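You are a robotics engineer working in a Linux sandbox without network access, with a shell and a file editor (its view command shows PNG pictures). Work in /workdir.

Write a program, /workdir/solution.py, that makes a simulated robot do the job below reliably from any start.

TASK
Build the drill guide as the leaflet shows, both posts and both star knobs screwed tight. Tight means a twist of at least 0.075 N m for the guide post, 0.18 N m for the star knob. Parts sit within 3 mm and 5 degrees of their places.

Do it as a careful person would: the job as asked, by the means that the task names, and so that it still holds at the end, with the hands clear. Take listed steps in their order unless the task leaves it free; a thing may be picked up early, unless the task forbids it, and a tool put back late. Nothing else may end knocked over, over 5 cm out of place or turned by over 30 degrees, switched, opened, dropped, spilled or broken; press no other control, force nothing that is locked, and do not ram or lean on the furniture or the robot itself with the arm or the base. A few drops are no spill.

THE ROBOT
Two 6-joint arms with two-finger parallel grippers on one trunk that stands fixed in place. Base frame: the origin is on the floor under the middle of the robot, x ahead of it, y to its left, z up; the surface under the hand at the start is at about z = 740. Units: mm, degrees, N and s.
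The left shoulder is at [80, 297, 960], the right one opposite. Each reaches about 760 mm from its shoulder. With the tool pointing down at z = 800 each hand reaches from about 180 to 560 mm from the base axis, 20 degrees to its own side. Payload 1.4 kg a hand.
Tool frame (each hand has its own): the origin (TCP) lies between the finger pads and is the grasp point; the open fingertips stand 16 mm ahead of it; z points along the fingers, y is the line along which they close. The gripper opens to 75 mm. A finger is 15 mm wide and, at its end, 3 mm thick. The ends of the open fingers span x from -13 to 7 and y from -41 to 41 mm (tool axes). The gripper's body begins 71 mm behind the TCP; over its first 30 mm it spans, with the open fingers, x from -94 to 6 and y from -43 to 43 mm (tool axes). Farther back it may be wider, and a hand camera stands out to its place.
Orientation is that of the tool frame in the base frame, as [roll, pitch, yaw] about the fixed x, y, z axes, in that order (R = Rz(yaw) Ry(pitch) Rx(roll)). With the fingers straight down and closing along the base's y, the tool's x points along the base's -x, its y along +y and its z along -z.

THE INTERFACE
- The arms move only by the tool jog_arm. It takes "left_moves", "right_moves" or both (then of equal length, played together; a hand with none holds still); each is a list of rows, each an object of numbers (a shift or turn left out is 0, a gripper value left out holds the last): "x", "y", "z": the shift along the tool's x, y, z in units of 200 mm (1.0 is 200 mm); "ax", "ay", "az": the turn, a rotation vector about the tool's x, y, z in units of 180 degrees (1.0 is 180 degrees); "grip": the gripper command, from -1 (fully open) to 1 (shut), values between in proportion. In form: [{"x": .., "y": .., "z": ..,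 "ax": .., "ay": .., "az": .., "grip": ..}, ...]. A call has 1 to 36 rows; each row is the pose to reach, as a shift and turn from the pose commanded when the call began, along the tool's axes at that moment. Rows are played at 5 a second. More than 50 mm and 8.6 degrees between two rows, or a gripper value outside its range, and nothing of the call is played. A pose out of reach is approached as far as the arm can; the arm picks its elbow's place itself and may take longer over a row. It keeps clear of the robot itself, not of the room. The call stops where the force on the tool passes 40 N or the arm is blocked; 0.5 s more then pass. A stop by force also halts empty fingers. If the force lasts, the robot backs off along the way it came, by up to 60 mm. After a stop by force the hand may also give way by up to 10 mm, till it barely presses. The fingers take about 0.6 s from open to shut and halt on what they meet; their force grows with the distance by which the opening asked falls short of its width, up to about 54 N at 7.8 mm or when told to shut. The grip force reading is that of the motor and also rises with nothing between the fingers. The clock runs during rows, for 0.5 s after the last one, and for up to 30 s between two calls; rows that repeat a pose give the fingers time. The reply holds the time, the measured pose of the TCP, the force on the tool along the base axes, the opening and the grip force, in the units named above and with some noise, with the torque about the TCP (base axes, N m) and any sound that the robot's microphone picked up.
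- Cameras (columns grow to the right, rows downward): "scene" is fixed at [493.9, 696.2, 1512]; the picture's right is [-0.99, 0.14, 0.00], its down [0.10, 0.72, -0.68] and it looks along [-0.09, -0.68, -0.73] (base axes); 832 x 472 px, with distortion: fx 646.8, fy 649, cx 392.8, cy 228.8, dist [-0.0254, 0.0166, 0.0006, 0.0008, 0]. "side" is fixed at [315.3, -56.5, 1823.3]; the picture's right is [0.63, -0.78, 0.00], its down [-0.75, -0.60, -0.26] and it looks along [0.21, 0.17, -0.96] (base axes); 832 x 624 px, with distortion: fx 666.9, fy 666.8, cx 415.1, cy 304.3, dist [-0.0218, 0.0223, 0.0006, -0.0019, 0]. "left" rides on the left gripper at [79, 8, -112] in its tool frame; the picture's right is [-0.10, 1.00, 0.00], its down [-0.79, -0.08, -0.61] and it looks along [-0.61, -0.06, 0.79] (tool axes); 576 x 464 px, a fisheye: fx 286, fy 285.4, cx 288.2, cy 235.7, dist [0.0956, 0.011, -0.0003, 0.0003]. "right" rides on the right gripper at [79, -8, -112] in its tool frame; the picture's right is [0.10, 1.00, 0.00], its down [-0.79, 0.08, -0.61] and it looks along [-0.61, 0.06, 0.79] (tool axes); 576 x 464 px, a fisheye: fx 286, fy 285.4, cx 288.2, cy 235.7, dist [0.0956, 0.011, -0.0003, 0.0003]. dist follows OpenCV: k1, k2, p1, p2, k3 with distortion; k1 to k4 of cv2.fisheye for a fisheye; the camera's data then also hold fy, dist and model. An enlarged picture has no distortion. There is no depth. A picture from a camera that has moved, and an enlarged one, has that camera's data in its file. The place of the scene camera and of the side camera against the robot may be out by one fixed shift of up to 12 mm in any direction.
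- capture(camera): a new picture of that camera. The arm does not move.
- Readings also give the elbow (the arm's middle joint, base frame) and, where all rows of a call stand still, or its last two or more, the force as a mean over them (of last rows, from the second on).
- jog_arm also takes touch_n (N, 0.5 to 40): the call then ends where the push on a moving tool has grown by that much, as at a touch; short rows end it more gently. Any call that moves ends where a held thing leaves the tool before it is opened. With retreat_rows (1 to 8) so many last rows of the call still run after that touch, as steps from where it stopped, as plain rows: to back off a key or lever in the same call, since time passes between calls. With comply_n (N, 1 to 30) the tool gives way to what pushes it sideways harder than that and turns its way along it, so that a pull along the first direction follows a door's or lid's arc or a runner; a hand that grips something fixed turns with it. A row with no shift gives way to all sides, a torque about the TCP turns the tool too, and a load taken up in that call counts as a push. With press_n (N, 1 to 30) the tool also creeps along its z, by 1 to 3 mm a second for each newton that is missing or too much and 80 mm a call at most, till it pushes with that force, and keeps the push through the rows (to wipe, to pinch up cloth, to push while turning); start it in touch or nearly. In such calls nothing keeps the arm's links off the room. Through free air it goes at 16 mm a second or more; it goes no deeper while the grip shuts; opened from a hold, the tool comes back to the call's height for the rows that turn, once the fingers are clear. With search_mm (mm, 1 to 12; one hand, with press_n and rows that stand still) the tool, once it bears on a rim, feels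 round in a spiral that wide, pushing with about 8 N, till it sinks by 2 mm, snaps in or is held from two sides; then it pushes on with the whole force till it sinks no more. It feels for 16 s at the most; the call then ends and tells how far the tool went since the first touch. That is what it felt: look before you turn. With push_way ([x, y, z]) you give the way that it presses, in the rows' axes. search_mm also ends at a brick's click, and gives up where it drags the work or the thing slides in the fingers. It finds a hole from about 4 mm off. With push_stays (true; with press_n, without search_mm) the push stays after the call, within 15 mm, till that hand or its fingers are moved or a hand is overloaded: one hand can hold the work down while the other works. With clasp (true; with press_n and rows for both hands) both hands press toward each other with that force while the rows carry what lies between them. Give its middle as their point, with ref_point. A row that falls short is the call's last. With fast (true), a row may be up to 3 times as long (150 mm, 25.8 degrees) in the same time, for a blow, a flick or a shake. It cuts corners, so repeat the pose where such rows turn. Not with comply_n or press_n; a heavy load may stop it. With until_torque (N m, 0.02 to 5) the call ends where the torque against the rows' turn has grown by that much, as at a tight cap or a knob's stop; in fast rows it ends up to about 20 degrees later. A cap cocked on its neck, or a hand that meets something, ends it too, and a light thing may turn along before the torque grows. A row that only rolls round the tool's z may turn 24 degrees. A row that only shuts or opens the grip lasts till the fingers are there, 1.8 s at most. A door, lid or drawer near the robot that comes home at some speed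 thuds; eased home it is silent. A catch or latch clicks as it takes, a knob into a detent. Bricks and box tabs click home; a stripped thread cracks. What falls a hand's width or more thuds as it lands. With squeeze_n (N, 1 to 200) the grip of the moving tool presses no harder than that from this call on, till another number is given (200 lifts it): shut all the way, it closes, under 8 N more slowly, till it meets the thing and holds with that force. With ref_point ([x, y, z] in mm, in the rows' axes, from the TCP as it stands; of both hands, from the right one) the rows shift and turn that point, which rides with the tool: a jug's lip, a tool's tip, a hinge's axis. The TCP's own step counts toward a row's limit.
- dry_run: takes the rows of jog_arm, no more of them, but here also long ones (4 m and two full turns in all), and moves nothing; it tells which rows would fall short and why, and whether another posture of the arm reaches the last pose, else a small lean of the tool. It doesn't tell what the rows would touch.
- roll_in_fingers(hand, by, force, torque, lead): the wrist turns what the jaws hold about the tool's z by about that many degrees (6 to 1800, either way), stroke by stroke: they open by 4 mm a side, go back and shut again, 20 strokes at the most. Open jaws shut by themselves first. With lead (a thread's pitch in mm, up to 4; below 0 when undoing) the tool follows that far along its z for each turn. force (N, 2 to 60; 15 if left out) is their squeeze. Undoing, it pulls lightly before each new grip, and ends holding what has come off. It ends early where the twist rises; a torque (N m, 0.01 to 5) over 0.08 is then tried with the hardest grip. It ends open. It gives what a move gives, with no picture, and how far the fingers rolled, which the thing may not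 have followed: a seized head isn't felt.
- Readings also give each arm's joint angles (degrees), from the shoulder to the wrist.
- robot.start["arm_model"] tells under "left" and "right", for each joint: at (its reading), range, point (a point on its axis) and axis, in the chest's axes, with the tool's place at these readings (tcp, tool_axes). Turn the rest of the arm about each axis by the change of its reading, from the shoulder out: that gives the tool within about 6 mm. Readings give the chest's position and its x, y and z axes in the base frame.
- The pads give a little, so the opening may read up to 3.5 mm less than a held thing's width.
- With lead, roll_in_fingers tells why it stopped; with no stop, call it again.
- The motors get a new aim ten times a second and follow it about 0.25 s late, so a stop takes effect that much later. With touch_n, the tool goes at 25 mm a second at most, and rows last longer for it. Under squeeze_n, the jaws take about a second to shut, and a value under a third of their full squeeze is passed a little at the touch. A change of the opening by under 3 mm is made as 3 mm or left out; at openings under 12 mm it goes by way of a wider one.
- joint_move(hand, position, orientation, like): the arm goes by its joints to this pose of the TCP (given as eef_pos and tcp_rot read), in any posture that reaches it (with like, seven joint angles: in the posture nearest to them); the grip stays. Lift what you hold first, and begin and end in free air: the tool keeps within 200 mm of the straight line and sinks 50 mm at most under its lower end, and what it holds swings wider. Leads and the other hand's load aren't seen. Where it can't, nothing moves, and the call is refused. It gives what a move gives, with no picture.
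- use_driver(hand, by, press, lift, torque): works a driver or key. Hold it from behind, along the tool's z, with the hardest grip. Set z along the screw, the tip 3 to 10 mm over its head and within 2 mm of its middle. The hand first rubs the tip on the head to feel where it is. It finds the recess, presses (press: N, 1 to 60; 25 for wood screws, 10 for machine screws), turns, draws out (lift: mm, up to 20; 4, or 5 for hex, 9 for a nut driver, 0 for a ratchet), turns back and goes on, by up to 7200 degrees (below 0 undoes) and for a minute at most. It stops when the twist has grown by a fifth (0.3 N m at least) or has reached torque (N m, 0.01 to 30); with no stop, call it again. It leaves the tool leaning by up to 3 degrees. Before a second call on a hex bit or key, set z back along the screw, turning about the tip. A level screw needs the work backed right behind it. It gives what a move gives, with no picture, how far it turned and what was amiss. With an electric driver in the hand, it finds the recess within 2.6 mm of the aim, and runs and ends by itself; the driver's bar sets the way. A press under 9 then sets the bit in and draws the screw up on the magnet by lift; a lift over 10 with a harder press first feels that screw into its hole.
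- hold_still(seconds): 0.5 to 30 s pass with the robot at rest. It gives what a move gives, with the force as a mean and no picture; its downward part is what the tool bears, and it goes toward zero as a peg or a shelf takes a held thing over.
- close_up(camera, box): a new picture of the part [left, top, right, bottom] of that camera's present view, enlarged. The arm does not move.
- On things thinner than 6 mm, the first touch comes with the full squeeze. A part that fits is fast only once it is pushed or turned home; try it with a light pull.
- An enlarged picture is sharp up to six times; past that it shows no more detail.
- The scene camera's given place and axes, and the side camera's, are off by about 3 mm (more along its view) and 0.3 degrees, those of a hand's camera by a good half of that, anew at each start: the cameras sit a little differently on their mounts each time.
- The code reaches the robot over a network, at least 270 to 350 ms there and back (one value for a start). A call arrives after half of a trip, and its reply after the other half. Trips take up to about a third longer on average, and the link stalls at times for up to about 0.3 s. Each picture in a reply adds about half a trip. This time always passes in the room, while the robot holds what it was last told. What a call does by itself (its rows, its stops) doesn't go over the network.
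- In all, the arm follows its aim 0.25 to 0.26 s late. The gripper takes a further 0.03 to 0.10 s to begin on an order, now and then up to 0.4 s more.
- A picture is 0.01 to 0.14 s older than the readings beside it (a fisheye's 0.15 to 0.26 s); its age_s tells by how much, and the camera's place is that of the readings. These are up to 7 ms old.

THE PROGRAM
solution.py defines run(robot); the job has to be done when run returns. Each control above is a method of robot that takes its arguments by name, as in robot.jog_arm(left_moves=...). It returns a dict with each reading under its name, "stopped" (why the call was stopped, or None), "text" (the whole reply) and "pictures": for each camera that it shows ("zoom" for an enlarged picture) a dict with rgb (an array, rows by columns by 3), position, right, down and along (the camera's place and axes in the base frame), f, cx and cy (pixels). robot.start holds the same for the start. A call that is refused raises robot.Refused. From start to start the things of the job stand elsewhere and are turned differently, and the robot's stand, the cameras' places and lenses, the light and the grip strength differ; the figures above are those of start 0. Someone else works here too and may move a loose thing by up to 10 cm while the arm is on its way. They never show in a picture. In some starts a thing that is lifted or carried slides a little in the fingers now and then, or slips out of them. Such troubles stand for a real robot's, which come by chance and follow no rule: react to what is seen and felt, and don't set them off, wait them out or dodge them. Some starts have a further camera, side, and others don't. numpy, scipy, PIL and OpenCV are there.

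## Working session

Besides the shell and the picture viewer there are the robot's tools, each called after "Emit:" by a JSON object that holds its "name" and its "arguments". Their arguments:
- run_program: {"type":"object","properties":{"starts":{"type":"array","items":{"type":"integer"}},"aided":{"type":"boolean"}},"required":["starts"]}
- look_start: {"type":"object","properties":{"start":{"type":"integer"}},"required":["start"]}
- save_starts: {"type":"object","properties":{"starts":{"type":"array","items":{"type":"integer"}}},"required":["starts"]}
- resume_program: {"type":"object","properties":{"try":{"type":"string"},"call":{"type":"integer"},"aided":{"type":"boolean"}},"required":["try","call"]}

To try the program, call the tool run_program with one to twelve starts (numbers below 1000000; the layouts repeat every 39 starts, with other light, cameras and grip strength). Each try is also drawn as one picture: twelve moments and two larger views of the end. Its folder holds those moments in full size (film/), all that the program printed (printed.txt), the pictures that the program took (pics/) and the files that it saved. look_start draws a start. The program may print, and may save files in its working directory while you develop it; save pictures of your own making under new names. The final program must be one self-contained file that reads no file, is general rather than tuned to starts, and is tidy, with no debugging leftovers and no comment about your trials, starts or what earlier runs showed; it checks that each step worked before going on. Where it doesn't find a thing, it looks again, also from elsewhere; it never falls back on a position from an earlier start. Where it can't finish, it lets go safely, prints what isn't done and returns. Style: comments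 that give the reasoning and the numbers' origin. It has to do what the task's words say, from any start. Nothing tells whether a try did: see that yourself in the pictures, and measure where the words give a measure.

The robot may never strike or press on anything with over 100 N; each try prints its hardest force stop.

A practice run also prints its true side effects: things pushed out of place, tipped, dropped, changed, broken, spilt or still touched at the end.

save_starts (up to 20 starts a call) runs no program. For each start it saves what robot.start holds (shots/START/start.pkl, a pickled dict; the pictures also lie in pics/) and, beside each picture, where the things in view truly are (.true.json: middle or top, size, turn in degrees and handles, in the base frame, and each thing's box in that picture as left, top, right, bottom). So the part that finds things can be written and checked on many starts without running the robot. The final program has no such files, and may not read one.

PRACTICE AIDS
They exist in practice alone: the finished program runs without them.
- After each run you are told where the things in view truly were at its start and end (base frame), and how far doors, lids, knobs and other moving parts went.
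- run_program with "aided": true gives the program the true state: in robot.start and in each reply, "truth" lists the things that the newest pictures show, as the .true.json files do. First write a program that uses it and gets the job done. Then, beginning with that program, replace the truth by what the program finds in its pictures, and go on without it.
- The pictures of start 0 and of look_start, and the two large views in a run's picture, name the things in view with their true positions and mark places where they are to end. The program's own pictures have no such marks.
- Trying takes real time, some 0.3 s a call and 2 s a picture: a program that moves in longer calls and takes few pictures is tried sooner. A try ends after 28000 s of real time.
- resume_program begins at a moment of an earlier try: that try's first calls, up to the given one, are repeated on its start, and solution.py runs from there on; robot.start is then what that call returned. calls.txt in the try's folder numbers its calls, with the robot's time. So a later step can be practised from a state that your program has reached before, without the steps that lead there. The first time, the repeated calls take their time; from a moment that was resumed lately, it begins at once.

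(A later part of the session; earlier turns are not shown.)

Emit:
{"name": "run_program", "arguments": {"starts": [310,311,312,313,314,315,316,317,318,319]}}

```text
start 310: the program ran to its end; ended at 1531 s after 761 calls; force stops 0; side effects: none; picture: runs/048_start310/film.png
truly, at the start (base frame, mm): drill guide base middle [467.0, 44.0, 753.0], turned -83.0 degrees; centre insert middle [533.0, 196.0, 752.0], turned -80.0 degrees; drill bush middle [659.0, 198.0, 770.0], turned -76.0 degrees; spring seat middle [523.0, 265.0, 747.0], turned -57.0 degrees; return spring middle [382.0, 247.0, 767.0], turned -108.0 degrees; spring seat middle [449.0, 254.0, 747.0], turned -117.0 degrees; return spring middle [460.0, 195.0, 767.0], turned -63.0 degrees; chuck carriage middle [640.0, -82.0, 806.0], turned -58.0 degrees; top yoke middle [483.0, -202.0, 748.0], turned -79.0 degrees; guide post middle [628.0, 319.0, 836.0], turned 14.0 degrees; star knob middle [381.0, -331.0, 750.0], turned 18.0 degrees; guide post middle [644.0, 256.0, 836.0], turned 14.0 degrees; star knob middle [627.0, -327.0, 750.0], turned -23.0 degrees; post rack middle [644.0, 256.0, 757.0], turned -76.0 degrees
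truly, at the end (base frame, mm): drill guide base middle [368.0, 3.0, 753.0], turned -90.0 degrees; centre insert middle [368.0, 4.0, 757.0], turned -90.0 degrees; drill bush middle [368.0, 4.0, 765.0], turned -140.0 degrees; spring seat middle [368.0, -56.0, 773.0], turned -83.0 degrees; return spring middle [367.0, 64.0, 807.0], turned -123.0 degrees; spring seat middle [368.0, 63.0, 773.0], turned -131.0 degrees; return spring middle [367.0, -57.0, 807.0], turned -97.0 degrees; chuck carriage middle [368.0, 3.0, 839.0], turned -90.0 degrees; top yoke middle [369.0, 3.0, 914.0], turned -90.0 degrees; guide post middle [368.0, -57.0, 843.0], turned -41.0 degrees; star knob middle [368.0, -57.0, 932.0], turned 27.0 degrees; guide post middle [368.0, 63.0, 843.0], turned -10.0 degrees; star knob middle [368.0, 63.0, 932.0], turned -16.0 degrees; post rack middle [643.0, 256.0, 757.0], turned -76.0 degrees
The drill guide is built.

start 311: the program ran to its end; ended at 1630 s after 781 calls; force stops 0; side effects: none; picture: runs/048_start311/film.png
truly, at the start (base frame, mm): drill guide base middle [408.0, -22.0, 753.0], turned -106.0 degrees; centre insert middle [387.0, 140.0, 752.0], turned -89.0 degrees; drill bush middle [570.0, 18.0, 770.0], turned -108.0 degrees; spring seat middle [384.0, 199.0, 747.0], turned -110.0 degrees; return spring middle [312.0, 196.0, 767.0], turned -109.0 degrees; spring seat middle [462.0, 237.0, 747.0], turned -125.0 degrees; return spring middle [490.0, 141.0, 767.0], turned -82.0 degrees; chuck carriage middle [630.0, -207.0, 806.0], turned -65.0 degrees; top yoke middle [476.0, -250.0, 748.0], turned -105.0 degrees; guide post middle [610.0, 137.0, 836.0], turned -18.0 degrees; star knob middle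 [370.0, -236.0, 750.0], turned 18.0 degrees; guide post middle [589.0, 75.0, 836.0], turned -18.0 degrees; star knob middle [382.0, -287.0, 750.0], turned 13.0 degrees; post rack middle [589.0, 75.0, 757.0], turned -108.0 degrees
truly, at the end (base frame, mm): drill guide base middle [359.0, -1.0, 753.0], turned -90.0 degrees; centre insert middle [359.0, -1.0, 757.0], turned -83.0 degrees; drill bush middle [359.0, -2.0, 765.0], turned -129.0 degrees; spring seat middle [358.0, 59.0, 773.0], turned -113.0 degrees; return spring middle [359.0, 59.0, 807.0], turned -114.0 degrees; spring seat middle [360.0, -61.0, 773.0], turned -180.0 degrees; return spring middle [360.0, -62.0, 807.0], turned -120.0 degrees; chuck carriage middle [359.0, -1.0, 839.0], turned -89.0 degrees; top yoke middle [359.0, -2.0, 914.0], turned -89.0 degrees; guide post middle [358.0, 59.0, 843.0], turned -29.0 degrees; star knob middle [359.0, -61.0, 932.0], turned -35.0 degrees; guide post middle [359.0, -61.0, 843.0], turned -40.0 degrees; star knob middle [358.0, 59.0, 932.0], turned 28.0 degrees; carriage rest middle [625.0, -208.0, 776.0], turned -65.0 degrees
The drill guide is built.

start 312: the program ran to its end; ended at 1583 s after 789 calls; force stops 0; side effects: none; picture: runs/048_start312/film.png
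truly, at the start (base frame, mm): drill guide base middle [474.0, 3.0, 753.0], turned -98.0 degrees; centre insert middle [495.0, 184.0, 752.0], turned -59.0 degrees; drill bush middle [682.0, 202.0, 770.0], turned -81.0 degrees; spring seat middle [429.0, 233.0, 747.0], turned -120.0 degrees; return spring middle [371.0, 208.0, 767.0], turned -65.0 degrees; spring seat middle [440.0, 293.0, 747.0], turned -62.0 degrees; return spring middle [362.0, 322.0, 767.0], turned -71.0 degrees; chuck carriage middle [700.0, -139.0, 806.0], turned -65.0 degrees; top yoke middle [442.0, -204.0, 748.0], turned -111.0 degrees; guide post middle [664.0, 325.0, 836.0], turned 9.0 degrees; star knob middle [541.0, -185.0, 750.0], turned 31.0 degrees; guide post middle [673.0, 261.0, 836.0], turned 9.0 degrees; star knob middle [506.0, -314.0, 750.0], turned 0.0 degrees; post rack middle [673.0, 261.0, 757.0], turned -81.0 degrees
truly, at the end (base frame, mm): drill guide base middle [362.0, 1.0, 753.0], turned -91.0 degrees; centre insert middle [362.0, 1.0, 757.0], turned -112.0 degrees; drill bush middle [363.0, 1.0, 765.0], turned -131.0 degrees; spring seat middle [363.0, 62.0, 773.0], turned -157.0 degrees; return spring middle [362.0, 61.0, 807.0], turned -113.0 degrees; spring seat middle [361.0, -58.0, 773.0], turned -124.0 degrees; return spring middle [360.0, -59.0, 807.0], turned -127.0 degrees; chuck carriage middle [362.0, 2.0, 839.0], turned -91.0 degrees; top yoke middle [362.0, 1.0, 914.0], turned -91.0 degrees; guide post middle [361.0, -59.0, 843.0], turned -41.0 degrees; star knob middle [361.0, -58.0, 932.0], turned 28.0 degrees; guide post middle [363.0, 61.0, 843.0], turned -40.0 degrees; star knob middle [363.0, 61.0, 932.0], turned -23.0 degrees
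The drill guide is built.

start 313: the program ran to its end; ended at 1550 s after 746 calls; force stops 0; side effects: none; picture: runs/048_start313/film.png
truly, at the start (base frame, mm): drill guide base middle [433.0, -26.0, 753.0], turned -88.0 degrees; centre insert middle [448.0, 119.0, 752.0], turned -96.0 degrees; drill bush middle [596.0, 76.0, 770.0], turned -110.0 degrees; spring seat middle [432.0, 243.0, 747.0], turned -111.0 degrees; return spring middle [417.0, 198.0, 767.0], turned -107.0 degrees; spring seat middle [510.0, 306.0, 747.0], turned -108.0 degrees; return spring middle [513.0, 130.0, 767.0], turned -127.0 degrees; chuck carriage middle [613.0, -257.0, 806.0], turned -127.0 degrees; top yoke middle [469.0, -255.0, 748.0], turned -100.0 degrees; guide post middle [638.0, 194.0, 836.0], turned -20.0 degrees; star knob middle [347.0, -278.0, 750.0], turned 20.0 degrees; guide post middle [616.0, 133.0, 836.0], turned -20.0 degrees; star knob middle [553.0, -380.0, 750.0], turned 32.0 degrees; carriage rest middle [613.0, -257.0, 776.0], turned -127.0 degrees; post rack middle [616.0, 133.0, 757.0], turned -110.0 degrees
truly, at the end (base frame, mm): drill guide base middle [363.0, 1.0, 753.0], turned -90.0 degrees; centre insert middle [363.0, 0.0, 757.0], turned -142.0 degrees; drill bush middle [363.0, 0.0, 765.0], turned -139.0 degrees; spring seat middle [363.0, 61.0, 773.0], turned -72.0 degrees; return spring middle [362.0, 60.0, 807.0], turned -139.0 degrees; spring seat middle [362.0, -59.0, 773.0], turned -168.0 degrees; return spring middle [362.0, -61.0, 807.0], turned -138.0 degrees; chuck carriage middle [363.0, 1.0, 839.0], turned -90.0 degrees; top yoke middle [363.0, 0.0, 914.0], turned -90.0 degrees; guide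 post middle [362.0, -59.0, 843.0], turned -50.0 degrees; star knob middle [362.0, -59.0, 932.0], turned 21.0 degrees; guide post middle [363.0, 61.0, 843.0], turned -30.0 degrees; star knob middle [363.0, 60.0, 932.0], turned 44.0 degrees; carriage rest middle [607.0, -257.0, 776.0], turned -126.0 degrees
The drill guide is built.

start 314: the program ran to its end; ended at 1549 s after 783 calls; force stops 0; side effects: none; picture: runs/048_start314/film.png
truly, at the start (base frame, mm): drill guide base middle [451.0, -37.0, 753.0], turned -98.0 degrees; centre insert middle [361.0, 126.0, 752.0], turned -101.0 degrees; drill bush middle [610.0, 114.0, 770.0], turned -91.0 degrees; spring seat middle [504.0, 124.0, 747.0], turned -103.0 degrees; return spring middle [443.0, 228.0, 767.0], turned -96.0 degrees; spring seat middle [521.0, 180.0, 747.0], turned -60.0 degrees; return spring middle [422.0, 296.0, 767.0], turned -106.0 degrees; chuck carriage middle [639.0, -162.0, 806.0], turned -113.0 degrees; top yoke middle [404.0, -260.0, 748.0], turned -85.0 degrees; guide post middle [612.0, 239.0, 836.0], turned -1.0 degrees; star knob middle [541.0, -369.0, 750.0], turned -21.0 degrees; guide post middle [611.0, 174.0, 836.0], turned -1.0 degrees; star knob middle [519.0, -262.0, 750.0], turned -19.0 degrees; post rack middle [611.0, 174.0, 757.0], turned -91.0 degrees
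truly, at the end (base frame, mm): drill guide base middle [359.0, -24.0, 753.0], turned -90.0 degrees; centre insert middle [359.0, -24.0, 757.0], turned -89.0 degrees; drill bush middle [359.0, -24.0, 765.0], turned -141.0 degrees; spring seat middle [358.0, -84.0, 773.0], turned -126.0 degrees; return spring middle [359.0, -85.0, 807.0], turned -121.0 degrees; spring seat middle [359.0, 36.0, 773.0], turned -77.0 degrees; return spring middle [359.0, 36.0, 807.0], turned -128.0 degrees; chuck carriage middle [359.0, -24.0, 839.0], turned -90.0 degrees; top yoke middle [359.0, -25.0, 914.0], turned -90.0 degrees; guide post middle [359.0, 36.0, 843.0], turned -41.0 degrees; star knob middle [359.0, 36.0, 932.0], turned -26.0 degrees; guide post middle [358.0, -84.0, 843.0], turned -30.0 degrees; star knob middle [358.0, -84.0, 932.0], turned -43.0 degrees; post rack middle [611.0, 174.0, 757.0], turned -91.0 degrees
The drill guide is built.

start 315: the program ran to its end; ended at 1562 s after 758 calls; force stops 0; side effects: none; picture: runs/048_start315/film.png
truly, at the start (base frame, mm): drill guide base middle [407.0, 15.0, 753.0], turned -94.0 degrees; centre insert middle [412.0, 142.0, 752.0], turned -91.0 degrees; drill bush middle [569.0, 140.0, 770.0], turned -104.0 degrees; spring seat middle [356.0, 151.0, 747.0], turned -74.0 degrees; return spring middle [307.0, 223.0, 767.0], turned -107.0 degrees; spring seat middle [393.0, 231.0, 747.0], turned -125.0 degrees; return spring middle [341.0, 305.0, 767.0], turned -84.0 degrees; chuck carriage middle [610.0, -140.0, 806.0], turned -105.0 degrees; top yoke middle [423.0, -191.0, 748.0], turned -53.0 degrees; guide post middle [599.0, 261.0, 836.0], turned -14.0 degrees; star knob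 middle [556.0, -301.0, 750.0], turned -27.0 degrees; guide post middle [583.0, 198.0, 836.0], turned -14.0 degrees; star knob middle [408.0, -324.0, 750.0], turned 21.0 degrees; post rack middle [583.0, 198.0, 757.0], turned -104.0 degrees; carriage rest middle [610.0, -140.0, 776.0], turned -105.0 degrees
truly, at the end (base frame, mm): drill guide base middle [361.0, -3.0, 753.0], turned -90.0 degrees; centre insert middle [360.0, -3.0, 757.0], turned -88.0 degrees; drill bush middle [361.0, -3.0, 765.0], turned -140.0 degrees; spring seat middle [361.0, -63.0, 773.0], turned -87.0 degrees; return spring middle [360.0, 57.0, 807.0], turned -103.0 degrees; spring seat middle [360.0, 58.0, 773.0], turned -139.0 degrees; return spring middle [362.0, -62.0, 807.0], turned -138.0 degrees; chuck carriage middle [361.0, -2.0, 839.0], turned -90.0 degrees; top yoke middle [361.0, -3.0, 914.0], turned -90.0 degrees; guide post middle [360.0, 57.0, 843.0], turned -30.0 degrees; star knob middle [360.0, 57.0, 932.0], turned -18.0 degrees; guide post middle [361.0, -62.0, 843.0], turned -39.0 degrees; star knob middle [361.0, -62.0, 932.0], turned 29.0 degrees; post rack middle [583.0, 198.0, 757.0], turned -104.0 degrees
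The drill guide is built.

start 316: the program ran to its end; ended at 1559 s after 787 calls; force stops 0; side effects: none; picture: runs/048_start316/film.png
truly, at the start (base frame, mm): drill guide base middle [502.0, 37.0, 753.0], turned -110.0 degrees; centre insert middle [556.0, 183.0, 752.0], turned -76.0 degrees; drill bush middle [680.0, 116.0, 770.0], turned -106.0 degrees; spring seat middle [472.0, 260.0, 747.0], turned -76.0 degrees; return spring middle [397.0, 219.0, 767.0], turned -61.0 degrees; spring seat middle [505.0, 337.0, 747.0], turned -55.0 degrees; return spring middle [588.0, 292.0, 767.0], turned -63.0 degrees; chuck carriage middle [677.0, -186.0, 806.0], turned -88.0 degrees; top yoke middle [402.0, -175.0, 748.0], turned -71.0 degrees; guide post middle [714.0, 237.0, 836.0], turned -16.0 degrees; star knob middle [556.0, -267.0, 750.0], turned 10.0 degrees; guide post middle [696.0, 174.0, 836.0], turned -16.0 degrees; star knob middle [509.0, -367.0, 750.0], turned 20.0 degrees
truly, at the end (base frame, mm): drill guide base middle [359.0, 19.0, 753.0], turned -89.0 degrees; centre insert middle [360.0, 18.0, 757.0], turned -116.0 degrees; drill bush middle [361.0, 19.0, 765.0], turned -137.0 degrees; spring seat middle [358.0, 79.0, 773.0], turned -125.0 degrees; return spring middle [361.0, -42.0, 807.0], turned -94.0 degrees; spring seat middle [361.0, -41.0, 773.0], turned -122.0 degrees; return spring middle [359.0, 79.0, 807.0], turned -111.0 degrees; chuck carriage middle [360.0, 19.0, 839.0], turned -89.0 degrees; top yoke middle [360.0, 18.0, 914.0], turned -89.0 degrees; guide post middle [358.0, 79.0, 843.0], turned -49.0 degrees; star knob middle [358.0, 79.0, 932.0], turned 48.0 degrees; guide post middle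 [361.0, -41.0, 843.0], turned -59.0 degrees; star knob middle [361.0, -41.0, 932.0], turned 28.0 degrees
Trying again: the bush would not go in
Trying again: the knob is no longer where it was
The drill guide is built.

start 317: the program ran to its end; ended at 1526 s after 766 calls; force stops 0; side effects: none; picture: runs/048_start317/film.png
truly, at the start (base frame, mm): drill guide base middle [398.0, -46.0, 753.0], turned -93.0 degrees; centre insert middle [369.0, 139.0, 752.0], turned -52.0 degrees; drill bush middle [583.0, 165.0, 770.0], turned -90.0 degrees; spring seat middle [622.0, 90.0, 747.0], turned -97.0 degrees; return spring middle [483.0, 141.0, 767.0], turned -61.0 degrees; spring seat middle [499.0, 203.0, 747.0], turned -67.0 degrees; return spring middle [409.0, 227.0, 767.0], turned -122.0 degrees; chuck carriage middle [639.0, -227.0, 806.0], turned -74.0 degrees; top yoke middle [523.0, -249.0, 748.0], turned -82.0 degrees; guide post middle [582.0, 290.0, 836.0], turned 0.0 degrees; star knob middle [299.0, -307.0, 750.0], turned -9.0 degrees; guide post middle [583.0, 225.0, 836.0], turned 0.0 degrees; star knob middle [424.0, -240.0, 750.0], turned -7.0 degrees; carriage rest middle [639.0, -227.0, 776.0], turned -74.0 degrees
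truly, at the end (base frame, mm): drill guide base middle [358.0, 0.0, 753.0], turned -90.0 degrees; centre insert middle [358.0, 0.0, 757.0], turned -54.0 degrees; drill bush middle [358.0, 0.0, 765.0], turned -140.0 degrees; spring seat middle [358.0, 60.0, 773.0], turned 163.0 degrees; return spring middle [358.0, -60.0, 807.0], turned -86.0 degrees; spring seat middle [359.0, -60.0, 773.0], turned -108.0 degrees; return spring middle [359.0, 60.0, 807.0], turned -170.0 degrees; chuck carriage middle [358.0, 0.0, 839.0], turned -90.0 degrees; top yoke middle [358.0, -1.0, 914.0], turned -90.0 degrees; guide post middle [358.0, -60.0, 843.0], turned -60.0 degrees; star knob middle [358.0, 60.0, 932.0], turned -73.0 degrees; guide post middle [358.0, 60.0, 843.0], turned -30.0 degrees; star knob middle [358.0, -60.0, 932.0], turned -29.0 degrees; post rack middle [583.0, 225.0, 757.0], turned -90.0 degrees; carriage rest middle [632.0, -228.0, 776.0], turned -74.0 degrees
The drill guide is built.

start 318: the program ran to its end; ended at 1418 s after 730 calls; force stops 0; side effects: none; picture: runs/048_start318/film.png
truly, at the start (base frame, mm): drill guide base middle [406.0, -28.0, 753.0], turned -85.0 degrees; centre insert middle [361.0, 113.0, 752.0], turned -68.0 degrees; drill bush middle [601.0, 124.0, 770.0], turned -94.0 degrees; spring seat middle [462.0, 171.0, 747.0], turned -79.0 degrees; return spring middle [341.0, 210.0, 767.0], turned -91.0 degrees; spring seat middle [480.0, 300.0, 747.0], turned -111.0 degrees; return spring middle [355.0, 280.0, 767.0], turned -75.0 degrees; chuck carriage middle [583.0, -169.0, 806.0], turned -100.0 degrees; top yoke middle [395.0, -229.0, 748.0], turned -111.0 degrees; guide post middle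 [609.0, 248.0, 836.0], turned -4.0 degrees; star knob middle [545.0, -294.0, 750.0], turned -24.0 degrees; guide post middle [604.0, 184.0, 836.0], turned -4.0 degrees; star knob middle [520.0, -364.0, 750.0], turned 29.0 degrees; carriage rest middle [583.0, -169.0, 776.0], turned -100.0 degrees; post rack middle [605.0, 184.0, 757.0], turned -94.0 degrees
truly, at the end (base frame, mm): drill guide base middle [407.0, -28.0, 753.0], turned -85.0 degrees; centre insert middle [407.0, -28.0, 757.0], turned -70.0 degrees; drill bush middle [407.0, -28.0, 765.0], turned -136.0 degrees; spring seat middle [402.0, 31.0, 773.0], turned -119.0 degrees; return spring middle [412.0, -88.0, 807.0], turned -99.0 degrees; spring seat middle [412.0, -88.0, 773.0], turned -127.0 degrees; return spring middle [401.0, 33.0, 807.0], turned -130.0 degrees; chuck carriage middle [407.0, -28.0, 839.0], turned -85.0 degrees; top yoke middle [407.0, -28.0, 914.0], turned -86.0 degrees; guide post middle [402.0, 32.0, 843.0], turned -55.0 degrees; star knob middle [402.0, 32.0, 932.0], turned -87.0 degrees; guide post middle [411.0, -88.0, 843.0], turned -36.0 degrees; star knob middle [411.0, -88.0, 932.0], turned 24.0 degrees; carriage rest middle [580.0, -170.0, 776.0], turned -100.0 degrees; post rack middle [604.0, 184.0, 757.0], turned -94.0 degrees
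The drill guide is built.

start 319: the program ran to its end; ended at 1530 s after 769 calls; force stops 0; side effects: none; picture: runs/048_start319/film.png
truly, at the start (base frame, mm): drill guide base middle [413.0, -28.0, 753.0], turned -119.0 degrees; centre insert middle [359.0, 145.0, 752.0], turned -58.0 degrees; drill bush middle [599.0, 24.0, 770.0], turned -86.0 degrees; spring seat middle [382.0, 246.0, 747.0], turned -126.0 degrees; return spring middle [480.0, 136.0, 767.0], turned -72.0 degrees; spring seat middle [446.0, 242.0, 747.0], turned -63.0 degrees; return spring middle [561.0, 235.0, 767.0], turned -126.0 degrees; chuck carriage middle [669.0, -180.0, 806.0], turned -88.0 degrees; top yoke middle [443.0, -251.0, 748.0], turned -67.0 degrees; guide post middle [590.0, 148.0, 836.0], turned 4.0 degrees; star knob middle [337.0, -356.0, 750.0], turned -33.0 degrees; guide post middle [595.0, 83.0, 836.0], turned 4.0 degrees; star knob middle [478.0, -416.0, 750.0], turned 22.0 degrees; post rack middle [595.0, 83.0, 757.0], turned -86.0 degrees; carriage rest middle [669.0, -180.0, 776.0], turned -88.0 degrees
truly, at the end (base frame, mm): drill guide base middle [360.0, 0.0, 753.0], turned -90.0 degrees; centre insert middle [360.0, -1.0, 757.0], turned -56.0 degrees; drill bush middle [360.0, -1.0, 765.0], turned -130.0 degrees; spring seat middle [360.0, 60.0, 773.0], turned -145.0 degrees; return spring middle [360.0, -60.0, 807.0], turned -103.0 degrees; spring seat middle [360.0, -60.0, 773.0], turned -86.0 degrees; return spring middle [361.0, 60.0, 807.0], turned 179.0 degrees; chuck carriage middle [360.0, 0.0, 839.0], turned -90.0 degrees; top yoke middle [359.0, 0.0, 914.0], turned -90.0 degrees; guide post middle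 [360.0, -60.0, 843.0], turned -40.0 degrees; star knob middle [360.0, -60.0, 932.0], turned -42.0 degrees; guide post middle [360.0, 60.0, 843.0], turned 0.0 degrees; star knob middle [360.0, 60.0, 932.0], turned 42.0 degrees
The drill guide is built.
```

```bash
cd /workdir; cmp solution.py runs/048_start316/solution.py && echo "same as tested"; grep -nE "^(import|from) " solution.py; grep -nEi "open\(|pickle|DBG|truth|\.json|imwrite|start [0-9]|earlier run|trial run|TODO|sys\.path" solution.py; grep -c "print(" solution.py; head -30 solution.py
```

```text
same as tested
14:import collections
15:import contextlib
16:import functools
17:import itertools
19:import cv2
20:import numpy as np
21:from scipy.ndimage import gaussian_filter1d
22:from scipy.sparse.csgraph import dijkstra
23:from scipy.spatial import ConvexHull
24:from scipy.spatial.transform import Rotation
3
"""Builds the drill guide: insert, bush, two posts, two seats, two springs, carriage, yoke, two knobs.

The arms' readings are off by more than the parts' play, so everything is done by the two hand
cameras. Each part has a model of its edges, which is fitted to the pictures. One Kalman filter
holds the poses of all parts together with the errors of both arms and cameras; so the gap between
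a held part and its hole is known much better than the place of either.

Each step takes a part, lines it up from two sides, lowers it with a light push, lets go and looks
whether it has settled. Posts and knobs are then turned until the fingers slip on them. A part that
was moved or has slipped out is sought again, and the step begins anew.

Units are mm, degrees, N and N m; poses are 4 x 4 matrices in the robot's base frame.
"""
import collections
import contextlib
import functools
import itertools

import cv2
import numpy as np
from scipy.ndimage import gaussian_filter1d
from scipy.sparse.csgraph import dijkstra
from scipy.spatial import ConvexHull
from scipy.spatial.transform import Rotation

cv2.setNumThreads(1)

TABLE = 740.0       # height of the table top, from the task
UP = np.array([0.0, 0.0, 1.0])
DEG = np.pi / 180
```

View /workdir/runs/048_start316/film.png

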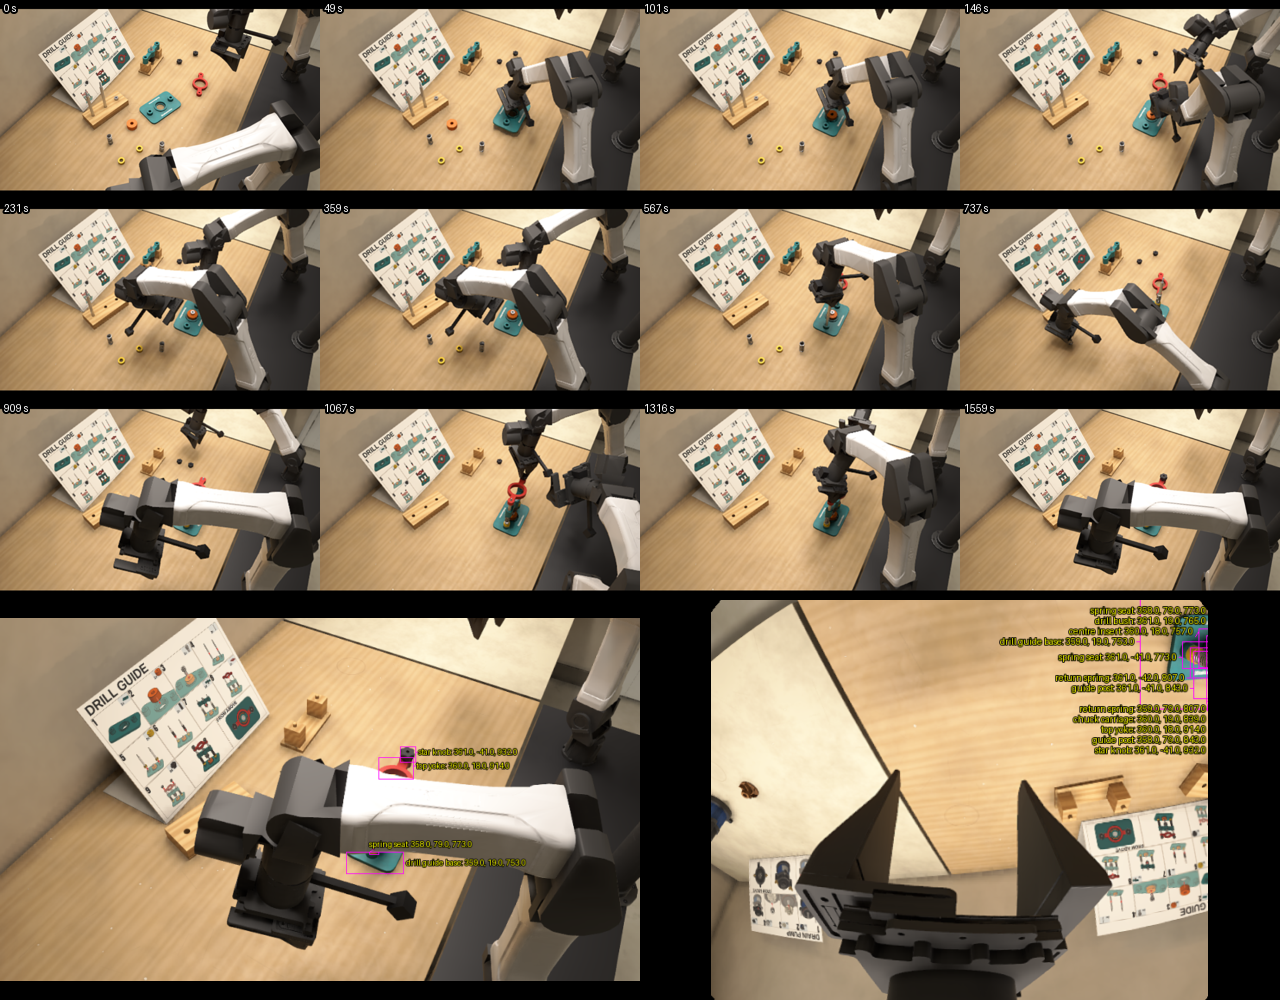

